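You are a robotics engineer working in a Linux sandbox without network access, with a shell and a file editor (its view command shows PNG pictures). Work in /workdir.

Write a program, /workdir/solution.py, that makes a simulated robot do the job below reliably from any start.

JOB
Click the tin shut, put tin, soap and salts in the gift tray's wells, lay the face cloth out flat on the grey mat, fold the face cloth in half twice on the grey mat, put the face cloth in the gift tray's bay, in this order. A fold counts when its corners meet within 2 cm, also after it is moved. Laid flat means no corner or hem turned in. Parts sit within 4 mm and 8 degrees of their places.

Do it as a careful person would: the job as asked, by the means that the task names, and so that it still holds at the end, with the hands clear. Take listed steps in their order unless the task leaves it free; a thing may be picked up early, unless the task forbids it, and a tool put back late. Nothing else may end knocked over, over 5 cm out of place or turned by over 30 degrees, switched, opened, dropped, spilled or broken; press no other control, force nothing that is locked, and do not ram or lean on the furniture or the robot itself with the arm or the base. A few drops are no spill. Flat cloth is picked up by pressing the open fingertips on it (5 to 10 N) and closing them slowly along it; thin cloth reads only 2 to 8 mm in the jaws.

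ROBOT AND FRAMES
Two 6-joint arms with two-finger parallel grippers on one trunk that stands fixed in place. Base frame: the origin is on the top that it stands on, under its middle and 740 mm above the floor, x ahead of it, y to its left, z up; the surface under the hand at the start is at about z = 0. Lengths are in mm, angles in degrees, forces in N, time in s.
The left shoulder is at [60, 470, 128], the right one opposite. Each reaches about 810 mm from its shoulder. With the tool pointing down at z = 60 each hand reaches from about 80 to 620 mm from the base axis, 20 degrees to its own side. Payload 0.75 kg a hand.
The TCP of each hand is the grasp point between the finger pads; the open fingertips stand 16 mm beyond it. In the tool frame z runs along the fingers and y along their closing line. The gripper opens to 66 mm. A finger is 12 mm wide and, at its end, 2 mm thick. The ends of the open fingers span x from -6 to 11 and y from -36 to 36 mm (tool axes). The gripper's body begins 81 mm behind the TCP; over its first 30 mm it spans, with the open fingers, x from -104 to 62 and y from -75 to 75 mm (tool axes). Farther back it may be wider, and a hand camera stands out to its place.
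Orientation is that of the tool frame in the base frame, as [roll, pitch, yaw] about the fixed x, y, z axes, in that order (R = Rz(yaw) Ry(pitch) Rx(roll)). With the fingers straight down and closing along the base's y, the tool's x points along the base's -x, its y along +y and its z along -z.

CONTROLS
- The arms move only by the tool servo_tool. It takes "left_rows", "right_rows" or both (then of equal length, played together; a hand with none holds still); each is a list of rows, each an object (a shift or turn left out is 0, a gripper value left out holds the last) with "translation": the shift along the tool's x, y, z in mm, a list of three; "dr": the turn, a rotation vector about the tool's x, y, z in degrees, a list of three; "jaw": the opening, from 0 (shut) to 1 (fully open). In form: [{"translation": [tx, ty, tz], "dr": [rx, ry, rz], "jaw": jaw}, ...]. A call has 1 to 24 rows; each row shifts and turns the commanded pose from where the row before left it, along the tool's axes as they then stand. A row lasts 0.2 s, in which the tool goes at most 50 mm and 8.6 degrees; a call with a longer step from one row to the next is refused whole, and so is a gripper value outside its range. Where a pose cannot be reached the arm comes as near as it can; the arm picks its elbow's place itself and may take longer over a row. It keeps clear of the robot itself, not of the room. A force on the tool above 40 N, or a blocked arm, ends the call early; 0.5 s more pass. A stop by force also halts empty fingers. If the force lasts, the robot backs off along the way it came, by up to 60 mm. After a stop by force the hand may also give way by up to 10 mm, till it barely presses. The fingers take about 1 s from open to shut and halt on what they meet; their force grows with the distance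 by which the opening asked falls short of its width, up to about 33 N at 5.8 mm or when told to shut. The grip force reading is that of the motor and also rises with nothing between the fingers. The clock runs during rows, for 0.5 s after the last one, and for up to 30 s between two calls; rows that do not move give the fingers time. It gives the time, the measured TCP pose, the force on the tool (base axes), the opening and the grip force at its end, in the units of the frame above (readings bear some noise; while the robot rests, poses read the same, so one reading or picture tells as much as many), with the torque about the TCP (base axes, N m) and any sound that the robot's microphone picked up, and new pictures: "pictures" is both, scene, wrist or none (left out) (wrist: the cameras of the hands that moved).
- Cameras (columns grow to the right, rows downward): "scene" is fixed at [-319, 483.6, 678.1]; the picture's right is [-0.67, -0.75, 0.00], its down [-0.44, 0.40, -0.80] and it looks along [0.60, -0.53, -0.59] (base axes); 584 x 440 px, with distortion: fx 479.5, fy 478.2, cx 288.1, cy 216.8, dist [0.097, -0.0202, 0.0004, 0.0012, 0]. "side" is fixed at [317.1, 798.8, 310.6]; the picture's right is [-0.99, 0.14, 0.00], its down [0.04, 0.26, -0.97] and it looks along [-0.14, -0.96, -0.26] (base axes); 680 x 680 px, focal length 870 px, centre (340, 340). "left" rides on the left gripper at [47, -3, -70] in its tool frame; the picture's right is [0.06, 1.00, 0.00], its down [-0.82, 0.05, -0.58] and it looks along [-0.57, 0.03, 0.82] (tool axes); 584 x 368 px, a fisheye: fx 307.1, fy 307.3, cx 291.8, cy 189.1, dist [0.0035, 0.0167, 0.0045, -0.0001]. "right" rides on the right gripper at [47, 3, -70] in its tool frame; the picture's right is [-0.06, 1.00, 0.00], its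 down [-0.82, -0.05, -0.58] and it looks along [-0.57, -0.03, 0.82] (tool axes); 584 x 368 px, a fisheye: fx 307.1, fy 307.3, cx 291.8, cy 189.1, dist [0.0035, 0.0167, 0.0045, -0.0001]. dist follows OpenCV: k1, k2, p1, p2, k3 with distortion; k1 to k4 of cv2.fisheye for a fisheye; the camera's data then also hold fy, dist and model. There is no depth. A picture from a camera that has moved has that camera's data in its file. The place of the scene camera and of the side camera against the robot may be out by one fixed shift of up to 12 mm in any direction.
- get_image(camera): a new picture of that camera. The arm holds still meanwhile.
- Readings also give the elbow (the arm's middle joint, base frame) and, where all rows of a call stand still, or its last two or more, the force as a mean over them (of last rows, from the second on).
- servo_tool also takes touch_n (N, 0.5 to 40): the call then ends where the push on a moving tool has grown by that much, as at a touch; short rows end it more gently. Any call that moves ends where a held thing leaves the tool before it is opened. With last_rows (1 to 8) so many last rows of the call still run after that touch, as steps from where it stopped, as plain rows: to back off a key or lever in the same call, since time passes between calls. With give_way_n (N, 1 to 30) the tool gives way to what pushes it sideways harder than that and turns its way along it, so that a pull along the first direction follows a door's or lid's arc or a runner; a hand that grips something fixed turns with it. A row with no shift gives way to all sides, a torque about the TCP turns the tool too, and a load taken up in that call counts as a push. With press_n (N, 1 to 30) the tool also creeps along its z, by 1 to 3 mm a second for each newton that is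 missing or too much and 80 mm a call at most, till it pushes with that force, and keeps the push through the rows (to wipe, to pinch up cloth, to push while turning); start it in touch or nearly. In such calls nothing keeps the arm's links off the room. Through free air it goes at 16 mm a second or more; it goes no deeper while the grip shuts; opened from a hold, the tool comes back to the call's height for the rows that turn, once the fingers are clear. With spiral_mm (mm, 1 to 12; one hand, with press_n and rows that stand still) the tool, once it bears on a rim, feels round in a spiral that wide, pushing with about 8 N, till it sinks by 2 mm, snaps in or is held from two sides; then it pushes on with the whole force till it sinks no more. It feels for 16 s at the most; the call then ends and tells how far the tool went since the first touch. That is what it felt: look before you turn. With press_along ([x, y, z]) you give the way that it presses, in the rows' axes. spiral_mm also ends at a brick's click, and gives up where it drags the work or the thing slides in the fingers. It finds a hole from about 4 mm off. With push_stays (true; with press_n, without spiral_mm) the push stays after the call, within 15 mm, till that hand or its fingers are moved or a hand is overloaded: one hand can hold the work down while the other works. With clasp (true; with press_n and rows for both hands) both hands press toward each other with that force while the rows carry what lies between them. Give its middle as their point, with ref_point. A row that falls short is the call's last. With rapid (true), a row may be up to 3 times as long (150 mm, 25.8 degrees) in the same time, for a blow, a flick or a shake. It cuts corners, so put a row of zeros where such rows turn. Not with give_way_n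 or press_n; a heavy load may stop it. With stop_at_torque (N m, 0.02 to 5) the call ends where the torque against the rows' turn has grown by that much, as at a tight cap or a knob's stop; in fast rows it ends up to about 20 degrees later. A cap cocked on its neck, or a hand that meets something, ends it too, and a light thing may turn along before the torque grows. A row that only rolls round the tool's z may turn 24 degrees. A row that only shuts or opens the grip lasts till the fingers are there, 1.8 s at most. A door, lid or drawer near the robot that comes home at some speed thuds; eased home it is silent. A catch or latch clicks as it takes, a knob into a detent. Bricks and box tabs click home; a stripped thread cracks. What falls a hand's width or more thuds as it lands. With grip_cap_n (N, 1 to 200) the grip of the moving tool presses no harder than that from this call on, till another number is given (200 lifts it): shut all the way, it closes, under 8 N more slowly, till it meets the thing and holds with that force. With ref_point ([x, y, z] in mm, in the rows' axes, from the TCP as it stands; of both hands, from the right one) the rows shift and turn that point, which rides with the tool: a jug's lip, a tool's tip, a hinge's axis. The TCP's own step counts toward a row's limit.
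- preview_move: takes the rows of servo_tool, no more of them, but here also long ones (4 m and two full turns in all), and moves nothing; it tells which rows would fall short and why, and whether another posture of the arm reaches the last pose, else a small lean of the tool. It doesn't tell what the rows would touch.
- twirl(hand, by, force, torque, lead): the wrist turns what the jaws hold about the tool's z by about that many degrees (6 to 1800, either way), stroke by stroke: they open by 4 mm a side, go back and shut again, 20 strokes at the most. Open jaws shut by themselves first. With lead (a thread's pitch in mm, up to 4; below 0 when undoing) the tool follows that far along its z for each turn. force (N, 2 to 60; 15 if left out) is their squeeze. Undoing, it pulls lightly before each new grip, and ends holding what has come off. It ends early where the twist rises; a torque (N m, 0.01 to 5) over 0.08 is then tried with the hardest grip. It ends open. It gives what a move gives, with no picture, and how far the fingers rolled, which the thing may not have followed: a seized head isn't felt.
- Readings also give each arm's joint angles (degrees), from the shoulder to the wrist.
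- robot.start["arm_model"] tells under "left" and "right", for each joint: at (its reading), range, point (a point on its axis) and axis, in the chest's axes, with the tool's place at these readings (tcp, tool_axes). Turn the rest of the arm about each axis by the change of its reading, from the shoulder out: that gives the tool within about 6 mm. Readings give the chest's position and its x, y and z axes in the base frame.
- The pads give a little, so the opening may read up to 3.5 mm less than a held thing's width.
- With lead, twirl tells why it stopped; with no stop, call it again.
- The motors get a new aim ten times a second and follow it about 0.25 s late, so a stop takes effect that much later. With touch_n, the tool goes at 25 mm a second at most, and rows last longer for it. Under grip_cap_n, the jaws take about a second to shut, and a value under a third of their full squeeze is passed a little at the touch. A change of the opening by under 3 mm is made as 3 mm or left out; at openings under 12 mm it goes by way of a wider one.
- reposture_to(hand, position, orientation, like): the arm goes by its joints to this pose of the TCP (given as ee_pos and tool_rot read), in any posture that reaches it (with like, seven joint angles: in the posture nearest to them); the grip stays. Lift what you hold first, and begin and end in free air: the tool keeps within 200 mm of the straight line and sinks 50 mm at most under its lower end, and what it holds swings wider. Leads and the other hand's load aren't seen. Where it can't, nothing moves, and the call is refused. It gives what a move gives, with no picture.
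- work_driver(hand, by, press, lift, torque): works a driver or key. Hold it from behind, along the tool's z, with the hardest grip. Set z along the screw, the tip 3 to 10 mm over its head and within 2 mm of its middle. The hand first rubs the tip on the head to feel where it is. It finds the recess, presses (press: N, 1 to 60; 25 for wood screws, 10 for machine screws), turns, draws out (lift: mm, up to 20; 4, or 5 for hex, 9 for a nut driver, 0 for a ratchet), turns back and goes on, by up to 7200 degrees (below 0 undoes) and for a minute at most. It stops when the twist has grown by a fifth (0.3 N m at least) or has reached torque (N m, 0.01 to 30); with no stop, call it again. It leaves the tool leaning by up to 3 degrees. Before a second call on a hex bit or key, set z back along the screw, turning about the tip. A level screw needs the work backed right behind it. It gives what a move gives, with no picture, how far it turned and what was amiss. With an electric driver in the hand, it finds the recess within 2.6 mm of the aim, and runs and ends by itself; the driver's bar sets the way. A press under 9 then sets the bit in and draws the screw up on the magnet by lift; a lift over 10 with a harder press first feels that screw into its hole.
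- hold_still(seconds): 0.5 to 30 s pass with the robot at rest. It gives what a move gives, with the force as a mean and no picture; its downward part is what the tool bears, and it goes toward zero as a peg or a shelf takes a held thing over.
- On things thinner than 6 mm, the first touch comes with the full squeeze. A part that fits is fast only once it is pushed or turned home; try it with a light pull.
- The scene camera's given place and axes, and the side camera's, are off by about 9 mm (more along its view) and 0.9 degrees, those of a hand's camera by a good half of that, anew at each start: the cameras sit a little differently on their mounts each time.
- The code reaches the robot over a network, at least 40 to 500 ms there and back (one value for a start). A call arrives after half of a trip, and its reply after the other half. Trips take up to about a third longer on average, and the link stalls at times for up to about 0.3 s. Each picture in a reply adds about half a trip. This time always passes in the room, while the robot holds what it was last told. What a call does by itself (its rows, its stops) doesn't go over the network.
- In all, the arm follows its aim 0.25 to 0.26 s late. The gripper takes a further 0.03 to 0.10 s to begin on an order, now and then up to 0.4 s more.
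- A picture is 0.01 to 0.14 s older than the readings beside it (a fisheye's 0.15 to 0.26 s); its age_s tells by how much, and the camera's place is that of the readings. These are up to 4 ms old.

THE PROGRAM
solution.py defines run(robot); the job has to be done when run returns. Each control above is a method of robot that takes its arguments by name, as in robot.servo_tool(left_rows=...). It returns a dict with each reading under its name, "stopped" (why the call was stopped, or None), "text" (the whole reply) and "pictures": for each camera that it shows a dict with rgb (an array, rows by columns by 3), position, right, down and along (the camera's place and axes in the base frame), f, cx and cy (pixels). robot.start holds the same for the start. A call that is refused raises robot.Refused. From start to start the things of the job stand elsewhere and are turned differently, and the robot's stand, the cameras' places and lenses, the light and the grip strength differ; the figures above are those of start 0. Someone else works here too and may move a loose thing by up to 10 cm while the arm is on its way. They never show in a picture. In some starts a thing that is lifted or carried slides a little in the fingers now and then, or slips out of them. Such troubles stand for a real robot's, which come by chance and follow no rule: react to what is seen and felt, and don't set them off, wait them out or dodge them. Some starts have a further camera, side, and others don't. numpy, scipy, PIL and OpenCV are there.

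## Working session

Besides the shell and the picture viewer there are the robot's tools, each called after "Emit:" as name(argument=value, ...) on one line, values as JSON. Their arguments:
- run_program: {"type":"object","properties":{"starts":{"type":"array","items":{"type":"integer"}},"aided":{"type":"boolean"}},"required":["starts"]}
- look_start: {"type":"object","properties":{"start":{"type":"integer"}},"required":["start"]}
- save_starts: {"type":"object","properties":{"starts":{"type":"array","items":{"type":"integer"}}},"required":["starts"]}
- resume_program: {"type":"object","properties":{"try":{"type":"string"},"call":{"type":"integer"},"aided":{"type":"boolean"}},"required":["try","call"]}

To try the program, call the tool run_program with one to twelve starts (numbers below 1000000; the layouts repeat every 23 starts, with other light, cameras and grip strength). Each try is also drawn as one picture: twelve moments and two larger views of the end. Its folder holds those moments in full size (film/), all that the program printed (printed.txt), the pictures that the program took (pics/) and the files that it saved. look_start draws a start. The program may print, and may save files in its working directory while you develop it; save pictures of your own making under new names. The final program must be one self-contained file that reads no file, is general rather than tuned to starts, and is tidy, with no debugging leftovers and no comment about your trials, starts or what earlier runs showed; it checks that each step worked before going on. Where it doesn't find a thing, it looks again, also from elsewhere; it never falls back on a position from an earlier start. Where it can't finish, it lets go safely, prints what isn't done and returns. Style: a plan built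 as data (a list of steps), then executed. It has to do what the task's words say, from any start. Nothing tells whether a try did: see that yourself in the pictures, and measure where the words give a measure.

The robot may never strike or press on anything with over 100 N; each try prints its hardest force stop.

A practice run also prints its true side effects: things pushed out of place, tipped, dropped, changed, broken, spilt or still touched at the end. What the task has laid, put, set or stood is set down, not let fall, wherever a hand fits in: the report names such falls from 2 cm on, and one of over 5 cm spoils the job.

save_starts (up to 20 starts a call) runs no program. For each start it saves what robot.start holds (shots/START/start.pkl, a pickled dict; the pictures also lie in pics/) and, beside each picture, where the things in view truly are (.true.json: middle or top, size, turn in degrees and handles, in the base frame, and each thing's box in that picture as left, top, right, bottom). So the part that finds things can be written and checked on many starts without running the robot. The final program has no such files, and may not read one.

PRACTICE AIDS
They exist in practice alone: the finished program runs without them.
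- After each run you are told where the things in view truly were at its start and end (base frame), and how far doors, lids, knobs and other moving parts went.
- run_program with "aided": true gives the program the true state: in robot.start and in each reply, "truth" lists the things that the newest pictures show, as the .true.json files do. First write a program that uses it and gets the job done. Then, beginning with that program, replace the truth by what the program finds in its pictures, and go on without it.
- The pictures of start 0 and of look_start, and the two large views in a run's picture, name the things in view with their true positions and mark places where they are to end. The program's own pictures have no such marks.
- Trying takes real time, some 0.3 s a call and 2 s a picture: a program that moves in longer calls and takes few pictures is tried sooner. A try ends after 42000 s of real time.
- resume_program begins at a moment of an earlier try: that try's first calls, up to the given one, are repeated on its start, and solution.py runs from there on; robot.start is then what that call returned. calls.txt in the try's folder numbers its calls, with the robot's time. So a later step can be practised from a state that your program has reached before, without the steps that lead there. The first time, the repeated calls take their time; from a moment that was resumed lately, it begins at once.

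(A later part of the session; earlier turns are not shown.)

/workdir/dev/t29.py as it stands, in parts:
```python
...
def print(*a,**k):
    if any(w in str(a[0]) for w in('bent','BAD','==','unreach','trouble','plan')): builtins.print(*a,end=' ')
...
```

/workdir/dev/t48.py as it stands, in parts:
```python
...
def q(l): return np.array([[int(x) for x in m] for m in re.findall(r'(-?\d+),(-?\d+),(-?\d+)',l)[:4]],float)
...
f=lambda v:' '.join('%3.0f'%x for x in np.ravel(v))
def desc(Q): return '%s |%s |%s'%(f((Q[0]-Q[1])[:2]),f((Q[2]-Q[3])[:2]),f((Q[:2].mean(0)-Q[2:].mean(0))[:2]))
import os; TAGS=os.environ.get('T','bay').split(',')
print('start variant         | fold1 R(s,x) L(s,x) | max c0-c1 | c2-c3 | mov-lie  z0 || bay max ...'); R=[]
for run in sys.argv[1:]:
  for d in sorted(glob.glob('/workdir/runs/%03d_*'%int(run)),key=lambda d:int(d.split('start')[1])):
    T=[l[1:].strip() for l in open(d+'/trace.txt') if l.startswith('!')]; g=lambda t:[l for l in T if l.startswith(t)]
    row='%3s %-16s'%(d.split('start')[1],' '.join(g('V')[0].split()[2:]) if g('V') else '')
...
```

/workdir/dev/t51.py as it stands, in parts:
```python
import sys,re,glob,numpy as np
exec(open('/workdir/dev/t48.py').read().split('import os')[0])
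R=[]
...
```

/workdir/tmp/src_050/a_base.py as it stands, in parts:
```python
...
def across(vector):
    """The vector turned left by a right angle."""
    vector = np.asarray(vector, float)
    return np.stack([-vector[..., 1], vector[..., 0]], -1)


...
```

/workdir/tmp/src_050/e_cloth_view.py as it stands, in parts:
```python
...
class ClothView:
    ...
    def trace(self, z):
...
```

```bash
cd /workdir
cat > dev/t52.py <<'E'
# fold 1 in detail, corners named by place: far right, far left, near left, near right (base-frame y offsets moved-lying)
import sys,re,glob,ast,numpy as np
exec(open('/workdir/dev/t48.py').read().split('import os')[0])
for run in sys.argv[1:]:
  for d in sorted(glob.glob('/workdir/runs/%03d_*'%int(run)),key=lambda d:int(d.split('start')[1])):
    T=[l[1:].strip() for l in open(d+'/trace.txt') if l.startswith('!')]
    try: i=next(k for k,l in enumerate(T) if l.startswith('plan')); j=next(k for k,l in enumerate(T) if l.startswith('done'))
    except StopIteration: continue
    S={l.split()[0]:l for l in T[i:j+1]}; P=q(S['plan'].split(']')[-1]); c=P[:,:2]-P[:,:2].mean(0)
    # uv: (way, -across(way)); way points to the robot, second axis is +y
    o=[int(np.argmax(c@v)) for v in ((-1,-1),(-1,1),(1,1),(1,-1))]
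    Q=lambda t:q(S[t].split(']')[-1] if t!='done' else S[t])[o]
    row='%3s o%s %-34s'%(d.split('start')[1],o[0],re.sub(r'np.float64|[(),\[\]]','',S['plan'][5:S['plan'].index(']')]))
    row+=' cor'+f([float(x) for l in T[i:j] if l.startswith('corner') for x in (re.findall(r'-?\d+\.?\d*',l) or [99,99])])
    for t in ('plan','taut','down','done'):
        X=Q(t); row+=' |'+f([X[0,1]-X[3,1],X[1,1]-X[2,1]])
    X=Q('done'); row+=' x'+f([X[0,0]-X[3,0],X[1,0]-X[2,0]])+' z'+f(X[:2,2])+' '+re.sub(r'array|[().,]','',S['took'][5:].split(']]')[0].rsplit(')]',1)[0])[:60].replace('  ',' ')
    print(row)
E
python3 dev/t52.py 64 51 | cut -c1-230
```

```text
138 o1 37 12 45 4 0 45 8                  cor -3  -2  -3   5  -9 -10   3  -6 |  2   0 | 16  -7 | 10  -6 |  3  -2 x -1  -9 z 12  14 [40 66] [[-4 -7 4] [-4 2 2]
140 o0 59 20 45 4 0 45 8                  cor -3  -3  -4   5   0  -9  10 -11 | -2  -5 | 15  -8 | 13  -7 | 17  -7 x-66   1 z 31  12 [69 62] [[ -3 -10  6] [-5 2 4]
141 o1 36 16 45 4 0 45 8                  cor -0   3  -4   4   2   9  -2   9 |  8   4 |  6  -8 | 12  -2 |  9   5 x  6 -14 z 12  15 [41 81] [[-6 -7 4] [-3 2 3]
142 o1 34 16 45 4 0 45 8                  cor -2   6  -2   2   4  10  -0   9 | 13   8 | 11  -7 | 13  -3 | 13   6 x  3 -21 z 13  16 [40 77] [[-5 -9 1] [-3 4 -1]
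144 o1 38 4 45 4 8 45 4                   cor  0  -2  -1   1   1   4  -3  14 |  7   6 |  5 -10 | 17  -4 | 13  11 x  7 -14 z 13  14 [38 73] [[-6 -3 3] [-2 5 4]
145 o1 39 16 45 4 0 45 8                  cor -2   0  -1   2  -2   3  -0   6 | 13  10 | 11  -1 |  9  -2 |  6   2 x  5 -10 z 12  14 [43 86] [[-5 -7 3] [-2 -1 2]
147 o1 33 16 45 4 0 45 8                  cor -3   1  -2   2 -10  -3  -0   0 | 10   6 | 20  -9 | 15 -10 |  5  -1 x -1 -11 z 13  17 [62 81] [[ -0 -10  5] [-2 2 3]
148 o1 38 4 45 4 8 45 8                   cor -1   1  -4   3   3   6  -4   8 |  1   2 |  1 -11 | 15   0 | 13   9 x  7 -17 z 13  15 [42 72] [[-5 -5 2] [-3 4 3]
149 o1 33 16 45 4 0 45 8                  cor -3   5  -1   4  -0   4   4   6 |  9   7 | 13  -1 |  8  -4 |  5   0 x -1 -12 z 15  14 [44 86] [[-5 -8 2] [-3 2 1]
150 o1 33 16 45 4 0 45 8                  cor -2   2  -6   3  -4  -2   0   2 |  9   5 | 14  -2 | 10  -6 |  1  -2 x -1  -8 z 12  14 [50 80] [[ -3 -12  4] [-4 1 2]
151 o1 36 16 45 4 0 45 8                  cor -1   0  -1   4   0   6   1  11 | 19  14 | 17  -2 | 16  -4 | 11   6 x 10 -16 z 13  14 [43 82] [[-5 -9 4] [-3 0 5]
154 o1 36 8 45 4 4 45 8                   cor -4   4  -4   7  -2   5   1   6 |  8   5 |  9  -5 |  7  -3 |  7   2 x  1 -11 z 12  14 [42 90] [[-6 -5 2] [-3 4 1]
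 74 o1 41 4 45 4 8 45 8                   cor -6  -3  -1   2  -5   1  99  99 | 14  12 | 17   4 | 16   6 | 13   8 x 13  -7 z 12  14 [45 90] [[-5 -4 4] [-4 4 3]
 75 o1 61 16 45 4 0 45 8                  cor  2  -4   1   6  -1 -10   2  -6 |  5   2 | 16  -1 | 19  -1 | 11   8 x  5  -8 z 13  14 [42 66] [[-3 -6 5] [-5 4 4]
 88 o1 90 12 45 4 4 45 8                  cor -1  -1  -2   7   1   2  -1   7 | 11   3 | 10  -7 | 21   5 | 18  15 x  8 -20 z 13  14 [48 76] [[-5 -5 5] [-2 3 4]
 93 o1 37 4 45 4 8 45 8                   cor -3  -2   1   6   0   8  -1  10 |  8   8 |  7  -4 | 23   8 | 23  14 x 15 -21 z 12  22 [42 72] [[-8 -5 3] [-3 3 3]
 94 o0 41 16 45 4 0 45 8                  cor -1  -2  -6   2  -3  -2 -14   2 |-19 -21 |-10 -26 | 13   5 | 21  17 x 13 -19 z  3  10 [48 94] [[-4 -5 5] [-2 1 3]
 96 o0 68 36 45 4 0 45 8                  cor -2   4  -0  -0 -12  -9  99  99 |  3   0 | 19  -1 | 21  -5 | 10   7 x-49 -70 z 22  14 [91 91] [[ -4 -15  2] [-4 1 -1]
 99 o1 32 16 45 4 0 45 8                  cor -2   3  -3   1  -1   4  -1   6 | 12   9 | 10  -3 | 13  -1 | 10   5 x  2 -14 z 12  15 [41 68] [[-4 -8 4] [-2 1 2]
101 o1 32 16 45 4 0 45 4                  cor -2   1  -0   4  -4   6   0  12 | 16  10 | 13  -6 | 21   3 | 20  13 x 13 -22 z 12  15 [41 78] [[-4 -7 5] [-4 1 3]
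104 o1 32 16 45 4 0 45 8                  cor -2   3  -5   6   1   5  -1   7 | 13   7 | 12  -2 |  9   2 | 11   7 x  5 -10 z 13  14 [39 85] [[-7 -7 4] [-4 -0 2]
106 o1 39 4 45 4 8 45 8                   cor -4  -3  -5   3  -1   1   0   7 |  8   8 |  7  -6 | 17  -3 | 12   9 x  7 -13 z 13  13 [43 84] [[-7 -4 4] [-3 3 6]
107 o1 35 4 45 4 8 45 8                   cor -3   0  -5   4  -2   5  -4   9 |  7   8 |  7  -6 | 22   4 | 20  16 x 15 -15 z 11  15 [81 75] [[-7 -5 3] [-3 4 4]
109 o0 58 36 45 8 0 45 8                  cor  1  -3   1   1  -3  -0   0  -5 | -1 -10 | 12 -19 | 15  -4 | 19  10 x-45 -12 z 32   7 [67 87] [[-2 -8 5] [-3 1 2]
```

```bash
cd /workdir; cat > dev/t53.py <<'E'
# fold 1: what predicts the sideways error?
import sys,re,glob,ast,numpy as np
exec(open('/workdir/dev/t48.py').read().split('import os')[0])
X=[]
for run in sys.argv[1:]:
  for d in sorted(glob.glob('/workdir/runs/%03d_*'%int(run)),key=lambda d:int(d.split('start')[1])):
    A=open(d+'/trace.txt').read().splitlines(); T=[l[1:].strip() for l in A if l.startswith('!')]
    try: i=next(k for k,l in enumerate(T) if l.startswith('plan')); j=next(k for k,l in enumerate(T) if l.startswith('done'))
    except StopIteration: continue
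    S={l.split()[0]:l for l in T[i:j+1]}; P=q(S['plan'].split(']')[-1]); c=P[:,:2]-P[:,:2].mean(0)
    o=[int(np.argmax(c@v)) for v in ((-1,-1),(-1,1),(1,1),(1,-1))]
    if o[0]!=1: continue
    V=T[0].split(); skew=float(V[2]) if len(V)>3 and int(run)<60 else 10
    Q=lambda t:q(S[t].split(']')[-1] if t!='done' else S[t])[o]
    cor=[[float(x) for x in re.findall(r'-?\d+\.?\d*',l)] for l in T[i:j] if l.startswith('corner')]
    if not all(cor): continue
    s=lambda t:(Q(t)[0,1]-Q(t)[3,1]+Q(t)[1,1]-Q(t)[2,1])/2
    tr=[l for l in A if l.startswith('   true')][0]; way=np.array(ast.literal_eval(tr.split('way')[1].split(' o')[0]))
    lie=lambda t:Q(t)[2:,1].mean(); mov=lambda t:Q(t)[:2,1].mean()
    X.append([int(d.split('start')[1]),s('done')-skew,s('down')-skew,s('open')-skew,s('plan'),s('taut'),cor[2][1],cor[3][1],Q('apex')[2,1],Q('took')[1,1]-Q('plan')[1,1],Q('took')[0,1]-Q('plan')[0,1],lie('taut')-lie('plan'),lie('done')-lie('apex'),mov('done')-mov('down'),np.degrees(np.arctan2(-way[1],-way[0])),float(S['plan'].split()[1])])
X=np.array(X); N='start done down open plan taut seenL seenR errL tookL tookR lieMove lieLate movLate angle draw'.split()
print(' '.join('%7s'%n for n in N))
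for r in X[np.argsort(X[:,1])]: print(' '.join('%7.1f'%x for x in r))
print(' '.join('%7.2f'%np.corrcoef(X[:,1],X[:,k])[0,1] for k in range(len(N)))); print(' '.join('%7.1f'%x for x in X.std(0)))
E
python3 dev/t53.py 50 51 64
```

```text
  start    done    down    open    plan    taut   seenL   seenR    errL   tookL   tookR lieMove lieLate movLate   angle    draw
   69.0   -53.5   -56.0   -56.0     1.5    -3.0     3.5     6.8    -3.0   -11.0     5.0     1.5     0.5     3.0     1.1    34.0
   72.0   -50.0   -54.5   -54.5     4.5    -2.5    10.3     7.2    -2.0   -10.0     5.0     7.0     0.5     4.5     1.6    39.0
   80.0   -48.0   -50.5   -46.0     4.0     3.0     1.0     3.2    -1.0   -12.0     6.0    -1.0     0.0     2.5     1.3    34.0
   85.0   -48.0   -49.0   -44.0     6.5     1.5     5.9     6.1    -1.0    -9.0     6.0     4.5     0.0     1.0    -0.3    35.0
   77.0   -47.5   -48.5   -50.5     7.0     1.0     7.1     7.7    -1.0   -10.0     6.0     4.5     0.0     1.0    -0.2    35.0
   83.0   -47.0   -53.5   -49.0    -4.0    -7.0     0.3     5.4     1.0   -11.0     6.0     1.0     0.0     6.5    -2.0    38.0
   82.0   -44.5   -45.0   -46.5    12.5     4.0     5.4    10.3     0.0   -10.0     6.0     8.5     0.0     0.5     0.4    33.0
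   87.0   -44.5   -48.0   -45.0     2.5    -4.5     7.4     8.7     0.0    -9.0     4.0     5.0     0.5     4.0     1.4    36.0
  150.0   -10.5    -8.0   -12.0     7.0     6.0    -1.6     1.5     0.0   -11.0     6.0    -1.5     0.0    -2.5     0.3    33.0
  138.0    -9.5    -8.0   -11.5     1.0     4.5    -9.7    -5.7    -2.0   -12.0     4.0   -10.5     0.0    -1.5     0.8    37.0
  147.0    -8.0    -7.5    -5.0     8.0     5.5    -2.9     0.1    -2.0   -17.0     7.0    -4.0     0.0    -0.5     0.5    33.0
  149.0    -7.5    -8.0    -6.5     8.0     6.0     3.6     6.0     0.0    -9.0     5.0     1.5     0.5     1.0     0.5    33.0
  145.0    -6.0    -6.5    -3.0    11.5     5.0     3.1     6.5    -4.0   -10.0     3.0     3.5     0.0     0.5     1.2    39.0
  154.0    -5.5    -8.0    -7.5     6.5     2.0     5.2     5.7     0.0    -9.0     6.0     4.0     0.0     2.5    -0.7    36.0
   99.0    -4.5    -6.0    -3.5    10.5     3.5     4.4     5.9    -4.0   -11.0     5.0     5.0     0.0     1.5     0.7    32.0
  104.0    -3.0    -6.5    -4.0    10.0     5.0     5.2     7.3    -1.0   -10.0     4.0     4.5     0.0     3.5     0.8    32.0
  141.0    -3.0    -5.0    -5.0     6.0    -1.0     9.0     9.3    -2.0   -10.0     5.0     6.0     0.0     2.0     0.3    36.0
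   75.0    -2.5    -3.0    -6.0     3.5     7.5   -10.4    -5.6     3.0    -9.0     8.0    -3.5     0.0     0.5    -4.9    61.0
  106.0    -1.5    -5.0    -3.5     8.0     0.5     0.8     7.2     0.0   -11.0     6.0     6.0     0.0     3.5     0.4    39.0
  151.0    -1.5    -4.0    -0.5    16.5     7.5     5.7    11.0     0.0   -12.0     4.0     7.0     0.5     3.0     0.9    36.0
  142.0    -0.5    -5.0     2.0    10.5     2.0    10.5     9.2    -2.0   -10.0     9.0     8.0     0.0     4.5     0.8    34.0
  101.0    -0.5    -5.0     2.5    13.0     3.5     6.1    12.0    -2.0   -12.0     5.0     6.0    -0.5     4.0     1.2    32.0
   88.0    -0.5    -4.0     3.0     7.0     1.5     2.4     7.4     0.0    -9.0     6.0     3.0     0.0     3.5    -0.1    90.0
  148.0     1.0    -2.5    -1.0     1.5    -5.0     5.7     7.5    -1.0   -10.0     8.0     5.0     0.0     3.5    -0.3    38.0
   93.0     1.5    -1.5     9.0     8.0     1.5     7.6     9.9    -1.0    -8.0     7.0     7.0     0.0     3.0    -0.2    37.0
  144.0     2.0    -3.5     0.5     6.5    -2.5     4.1    14.0     2.0   -10.0     7.0     7.5    -0.5     5.5     0.9    38.0
  107.0     4.0    -1.0    -0.5     7.5     0.5     4.7     8.7     2.0    -9.0     6.0     6.0     0.0     5.0     0.1    35.0
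   0.64    1.00    0.99    0.99    0.41    0.38   -0.13    0.03    0.11    0.01    0.17    0.04   -0.39   -0.02   -0.11    0.19
   30.2    20.8    20.9    21.6     4.2     3.8     5.0     4.5     1.6     1.7     1.3     4.3     0.2     2.1     1.3    11.4
```

```bash
cd /workdir && ls && wc -l src/*.py && cat src/i_folder.py
```

```text
dev
pics
runs
shots
sim
solution.py
src
start0
tmp
   291 src/a_base.py
    86 src/b_rig.py
   229 src/c_edges.py
   250 src/d_world.py
   174 src/e_cloth_view.py
   147 src/f_parts_view.py
   368 src/g_packer.py
   265 src/h_hands.py
   257 src/i_folder.py
    56 src/z_plan.py
  2123 total


# ---------------------------------------------------------------- laying out, folding and packing the cloth

class Folder:
    """The steps with the face cloth."""

    SKEW, OVER_RIGHT, OVER_LEFT, FOLDED_X = 10.0, 4.0, -7.0, 150.0
    INSET, SIDES, HANG, DEPTH = 50, (1, 0), 70, 26
    LAYING = ((165, 210, 1), (165, 165, 1), (150, 125, 1), (100, 75, 0.7), (50, 33, 0.35), (16, 10, 0.2), (0, 0, 0.15))

    def __init__(self, world, packer):
        self.world, self.packer, self.hands = world, packer, Hands(world)
        self.left, self.right = world.arms
        self.tray_home = self.goal = self.view = None

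    # ------------------------------------------------------------ room on the mat

    def tray_edge(self):
        """How far to the right the tray reaches."""
        return carry(self.world.tray, raised(box_corners((0, 0), TRAY_SIZE), 0))[:, 1].min()

    def make_room(self):
        """Choose the cloth's place on the mat, and slide the tray off it if need be."""
        mat, slack = self.world.mat[:2, 3], (np.array(MAT_SIZE) - CLOTH_SIDE) / 2 - 14
        beside = self.tray_edge() - CLOTH_SIDE / 2 - 18
        self.goal = np.clip([215, beside if -186 < beside < -150 else -150], mat - slack, mat + slack)
        lack = self.goal[1] - beside
        if lack > 3:
            self.tray_home = self.world.tray[:2, 3] if self.tray_home is None else self.tray_home
            self.packer.slide_tray(self.world.tray[:2, 3] + [0, lack + 25])

    def put_tray_back(self):
        if self.tray_home is not None:
            self.packer.slide_tray(self.tray_home)

    # ------------------------------------------------------------ seeing

    def find(self, point=None, height=CLOTH_HEIGHT, scale=1.0):
        """Look at the cloth where it is expected, else all over the table."""
        spots = [(self.right, self.goal + offset) for offset in ([80, -280], [0, 0], [220, -100], [120, -450])]
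        spots += [(self.left, self.world.tray[:2, 3]), (self.left, np.array([400.0, 150.0]))]
        for arm, spot in ([] if point is None else [(self.right, point)]) + spots:
            self.view = self.hands.view(arm, spot, height, scale)
            if self.view is not None:
                return self.view
            scale = 1.0
        raise Trouble("the face cloth could not be found")

    def lies_flat(self):
        sheet = Sheet(self.view.outline)
        print("!  sheet %.2f" % (self.view.area / CLOTH_SIDE ** 2), sheet.sides.round(), "%.1f" % sheet.misfit, self.view.whole, tell(self))  # DEBUG
        return self.view.whole and sheet.misfit < 13 and np.abs(sheet.sides - CLOTH_SIDE).max() < 12

    def overhang(self, sheet):
        return outside_box(carry(inverse(self.world.mat), raised(sheet.corners, 0)), (0, 0), MAT_SIZE).max()

    # ------------------------------------------------------------ laying out

    def draw_out(self):
        """Draw the heap by its best corner to the far left of the mat."""
        end = np.array([425.0, min(max(self.goal[1] + 115, -25), self.tray_edge() - 30)])
        corners = [corner for corner in self.view.corners() if corner.flaw < 6]
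        print("   corners", [(c.point.round(), round(c.inward), round(float(c.flaw), 1)) for c in corners])  # DEBUG
        if corners:
            start = min(corners, key=lambda corner: corner.flaw + norm(corner.point - end) / 40).inside(22)
        else:
            start = self.view.front(unit(end - self.view.middle), 18)
        self.hands.slide({self.right: (start, end)})
        self.find(end + unit(start - end) * 150)

    def near_hem(self):
        """Two neighbouring corners, left and right, by which both hands can draw the cloth to its place."""
        corners = [corner for corner in self.view.corners() if corner.flaw < 6]
        print("   corners", [(c.point.round(), round(c.inward), round(float(c.flaw), 1)) for c in corners])  # DEBUG
        pairs = [(a, b) for a in corners for b in corners
                 if 200 < norm(a.point - b.point) < 295 and abs(wrap(bearing(a.point - b.point) - 90)) < 60
                 and (self.view.middle - a.point) @ across(b.point - a.point) > 0
                 and self.hands.leaned(self.left, stance(a.inside(24), 0, -90), most=30) is not None]
        return min(pairs, default=None,
                   key=lambda pair: pair[0].flaw + pair[1].flaw + abs(bearing(pair[0].point - pair[1].point) - 90) / 3)

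    def spread(self, hem):
        """Draw the hem taut and square to the mat, then toward the robot."""
        starts = [corner.inside(24) for corner in hem]
        ends = np.array([102.0, self.goal[1]]) + [[0, 133], [0, -128]]
        x = max(min(start[0] for start in starts) - 10, ends[0][0])
        self.hands.slide({arm: (start, np.array([x, end[1]]), end)
                          for arm, start, end in zip((self.left, self.right), starts, ends)})
        self.find(self.goal)

    def free_run(self, start, way, most):
        """How far a fingertip can draw the cloth that way before it nears the tray, the robot or the wall."""
        for length in range(0, int(most), 5):
            point = start + way * (length + 5)
            if (point[0] > 530 and way[0] > 0 or point[0] < (110 if point[1] > -130 else 40) and way[0] < 0
                    or point[1] > self.tray_edge() - 28 and way[1] > 0 or point[1] < -580 and way[1] < 0
                    or not 175 < norm(point - self.right.base) < 660):
                return length
        return most

    def draw(self, way, length):
        start = self.view.front(way, 18)
        shift = way * self.free_run(start, way, length)
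        print("!  draw", start.round(), shift.round())  # DEBUG
        self.hands.slide({self.right: (start, start + shift)})
        self.find(self.view.middle + shift)

    def move_by(self, shift):
        """Draw the flat cloth by a shift, or by as much of it as there is room for."""
        def gain(way):
            wanted = max(shift @ way, 0)
            return wanted ** 2 - (wanted - min(self.free_run(self.view.front(way, 18), way, wanted), wanted)) ** 2

        way = max((heading(bearing(shift) + more) for more in sorted(range(-60, 61, 15), key=abs)), key=gain)
        self.draw(way, shift @ way + 8)

    def unroll(self):
        """Draw the cloth away from what is turned under, which rolls out behind it."""
        square = self.view.full_square()
        rim = np.vstack([line_edge(a, b, 10)[:, :2] for a, b in zip(square, np.roll(square, -1, 0))] + [square])
        lack = np.maximum(outside_polygon(rim, self.view.outline), 0.1)
        way = -unit(lack ** 2 @ (rim - square.mean(0)))
        length = 2 * lack.max() + 90
        short = length - self.free_run(self.view.front(way, 18), way, length)
        if short > 30:
            self.draw(-way, short)
        self.draw(way, length)

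    def lay_flat(self):
        self.find()
        self.draw_out()
        self.smooth()

    def smooth(self):
        spread = False
        for attempt in range(8):
            if self.lies_flat():
                sheet = Sheet(self.view.outline)
                shift, askew = self.goal - sheet.middle, abs(bearing(sheet.ahead))
                print("!  place", shift.round(), round(askew), round(self.overhang(sheet)))  # DEBUG
                if askew < 11 and np.all(np.abs(shift) < [32, 22]) and self.overhang(sheet) < 3 * attempt + 2:
                    return
                if askew < 7:
                    self.move_by(shift)
                elif shift[0] < -45 and self.near_hem():
                    self.spread((sheet.corner(2), sheet.corner(3)))
                else:
                    self.move_by(shift + [90, 0])
            elif self.near_hem() and not spread:
                self.spread(self.near_hem())
                spread = True
            else:
                self.unroll()
        raise Trouble("the face cloth would not lie flat")

    # ------------------------------------------------------------ folding

    def fold_once(self):
        """Turn the far hem over toward the robot, askew by what the second fold will take back."""
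        sheet = Sheet(self.view.outline)
        far_right, far_left, near_left, near_right = sheet.corners
        side = unit(near_left - near_right)
        way, twist = across(side), math.degrees((self.OVER_LEFT - self.OVER_RIGHT) / CLOTH_SIDE)
        hems = [Hem(self.left, (far_left, far_right), (near_left, near_right), 25, 1,
                    side * self.SKEW + way * self.OVER_LEFT, twist),
                Hem(self.right, (far_right, far_left), (near_right, near_left), 25, 1,
                    side * self.SKEW + way * self.OVER_RIGHT, twist)]
        self.hands.turn_over(hems, self.FOLDED_X - min(near_left[0], near_right[0]) - Hem.DRAG)
        self.find(hems[0].lying - side * 140 - way * 70, 2 * LAYER - 3, 0.8)
        strip = Sheet(self.view.outline)
        print("!  strip", strip.sides.round(), "%.1f" % strip.misfit)  # DEBUG
        if strip.misfit > 14 or strip.size[0] > 160 or not 265 < strip.size[1] < 300:
            raise Trouble("the first fold's corners do not meet")

    def fold_twice(self):
        """Turn the strip's right end over onto its left end."""
        strip = Sheet(self.view.outline)
        far_right, far_left, near_left, near_right = strip.corners
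        hem = Hem(self.right, (near_right, far_right), (near_left, far_left), self.INSET, 2, length=strip.size[1])
        self.hands.turn_over([hem], min(near_left[1] + 70 - self.tray_edge(), near_right[1] + 335, 50))
        self.hands.wipe(hem)
        self.find(hem.lying + (hem.along - hem.way) * 70, 3 * LAYER, 0.65)
        square = Sheet(self.view.outline)
        print("!  square", square.sides.round(), "%.1f" % square.misfit)  # DEBUG
        if square.misfit > 16 or square.size.max() > 165:
            raise Trouble("the second fold's corners do not meet")

    # ------------------------------------------------------------ packing

    def corner_grip(self, square):
        """A pose that pinches an open edge beside the four corners, and the way from there into the cloth."""
        corner, arm = square.corners[2], self.left
        legs = unit(square.corners[[1, 3]] - corner)
        for side, tilt, flip in product(self.SIDES, sorted(range(-28, 29, 4), key=abs), (0, 180)):
            along, inward = legs[side], legs[1 - side]
            point = corner + along * 31 + inward * self.DEPTH
            pose = swung(stance(point, 0, arm.facing(point, bearing(along) + flip), along * tilt), inward * 13)
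            if all(self.hands.fits(arm, shifted(pose, up=up)) for up in (0, 60)):
                return pose, inward
        raise Trouble("the folded face cloth is out of reach")

    def way_into_bay(self, grip, inward, diagonal, middle):
        """A path that lays the hanging cloth along a diagonal of the bay; `middle` is from the grip.
        The hand leans so as to keep the bend that the pinch has made, else the layers would shift."""
        hands, tray, choices = self.hands, self.world.tray, []
        for quarter in range(4):
            spin = bearing(tray[:, 0]) + 45 + 90 * quarter - bearing(diagonal)
            turned = turn([0, 0, spin])[:2, :2]
            point = carry(tray, raised(BAY_CENTRE, 0))[:2] - turned @ middle
            end = stance(point, BAY_FLOOR + 13, self.left.facing(point, grip[3] + spin), turned @ grip[4:])
            for lean in range(self.HANG, -1, -10):
                wished = [swung(shifted(end, turned @ diagonal * run, rise), -turned @ inward * lean * share)
                          for run, rise, share in self.LAYING]
                path = [hands.leaned(self.left, pose, most=9 if lean else 21) for pose in wished]
                if all(pose is not None for pose in path):
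                    added = norm(np.subtract(path, wished)[:, 4:]).max()
                    choices.append((abs(end[3] - grip[3]) + 8 * added - 5 * lean, path))
                    break
        if not choices:
            raise Trouble("the bay is out of reach")
        return min(choices, key=lambda choice: choice[0])[1]

    def pack(self):
        """Take the folded cloth by its four corners, so that they stay together, and lay it in the bay."""
        hands, arm, square = self.hands, self.left, Sheet(self.view.outline)
        self.packer.find_tray()
        corner, diagonal = square.corners[2], unit(square.middle - square.corners[2])
        grip, inward = self.corner_grip(square)
        path = self.way_into_bay(grip, inward, diagonal, square.middle - grip[:2] - inward * 15)
        self.world.park(self.right)
        self.world.travel(arm, shifted(grip, up=60), jaw=FULL_GAP, rest=2, pictures="wrist")
        seen = hands.close_view(arm, 2.5 * LAYER).corner_near(corner, unit(square.corners[[1, 3]] - corner) * 70)
        print("!  stack", grip.round(), None if seen is None else (seen - corner).round(1), uv(self, across(square.ahead), seen))  # DEBUG
        if seen is None:
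            raise Trouble("the folded face cloth is not where it was")
        grip = shifted(grip, seen - corner)
        hands.pinch({arm: grip}, 14, 6, FULL_GAP)
        print("!  took", arm.gap, (arm.pose() - grip)[:3].round(), tell(self))  # DEBUG
        hands.carry({arm: [hands.reach(arm, shifted(grip, diagonal * run, rise))
                           for run, rise in ((3, 45), (25, 110), (70, 180), (90, 225))]}, 90)
        print("!  hang", arm.gap, tell(self), path[0].round(), path[-1].round())  # DEBUG
        self.world.travel(arm, path[0], height=225, speed=120)
        hands.carry({arm: path[1:]}, 90)
        print("!  laid", arm.gap, tell(self))  # DEBUG
        hands.rig.stay([arm], 5, jaw=FULL_GAP)
        hands.rise([arm])
        T = turn([0, 0, path[-1][3] - grip[3]])[:2, :2]  # DEBUG
        print("!  free", tell(self, T @ across(square.ahead)))  # DEBUG
        self.view = hands.view(arm, carry(self.world.tray, raised(BAY_CENTRE, 0))[:2], BAY_FLOOR + 3 * LAYER, 0.65)
        print("!  bay", tell(self, unit(turn([0, 0, path[-1][3] - grip[3]])[:2, :2] @ across(square.ahead))), Sheet(self.view.outline).sides.round(), "%.1f" % Sheet(self.view.outline).misfit, (carry(inverse(self.world.tray), raised(self.view.middle, 0))[:2] - BAY_CENTRE).round())  # DEBUG
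        square = self.view and Sheet(self.view.outline)
        if not square or outside_box(carry(inverse(self.world.tray), raised(self.view.outline, 0)),
                                     BAY_CENTRE, BAY_SIZE).max() > 6:
            raise Trouble("the face cloth does not lie in the bay")
        if square.misfit > 16 or square.size.max() > 165:
            raise Trouble("the face cloth's corners have come apart")
```

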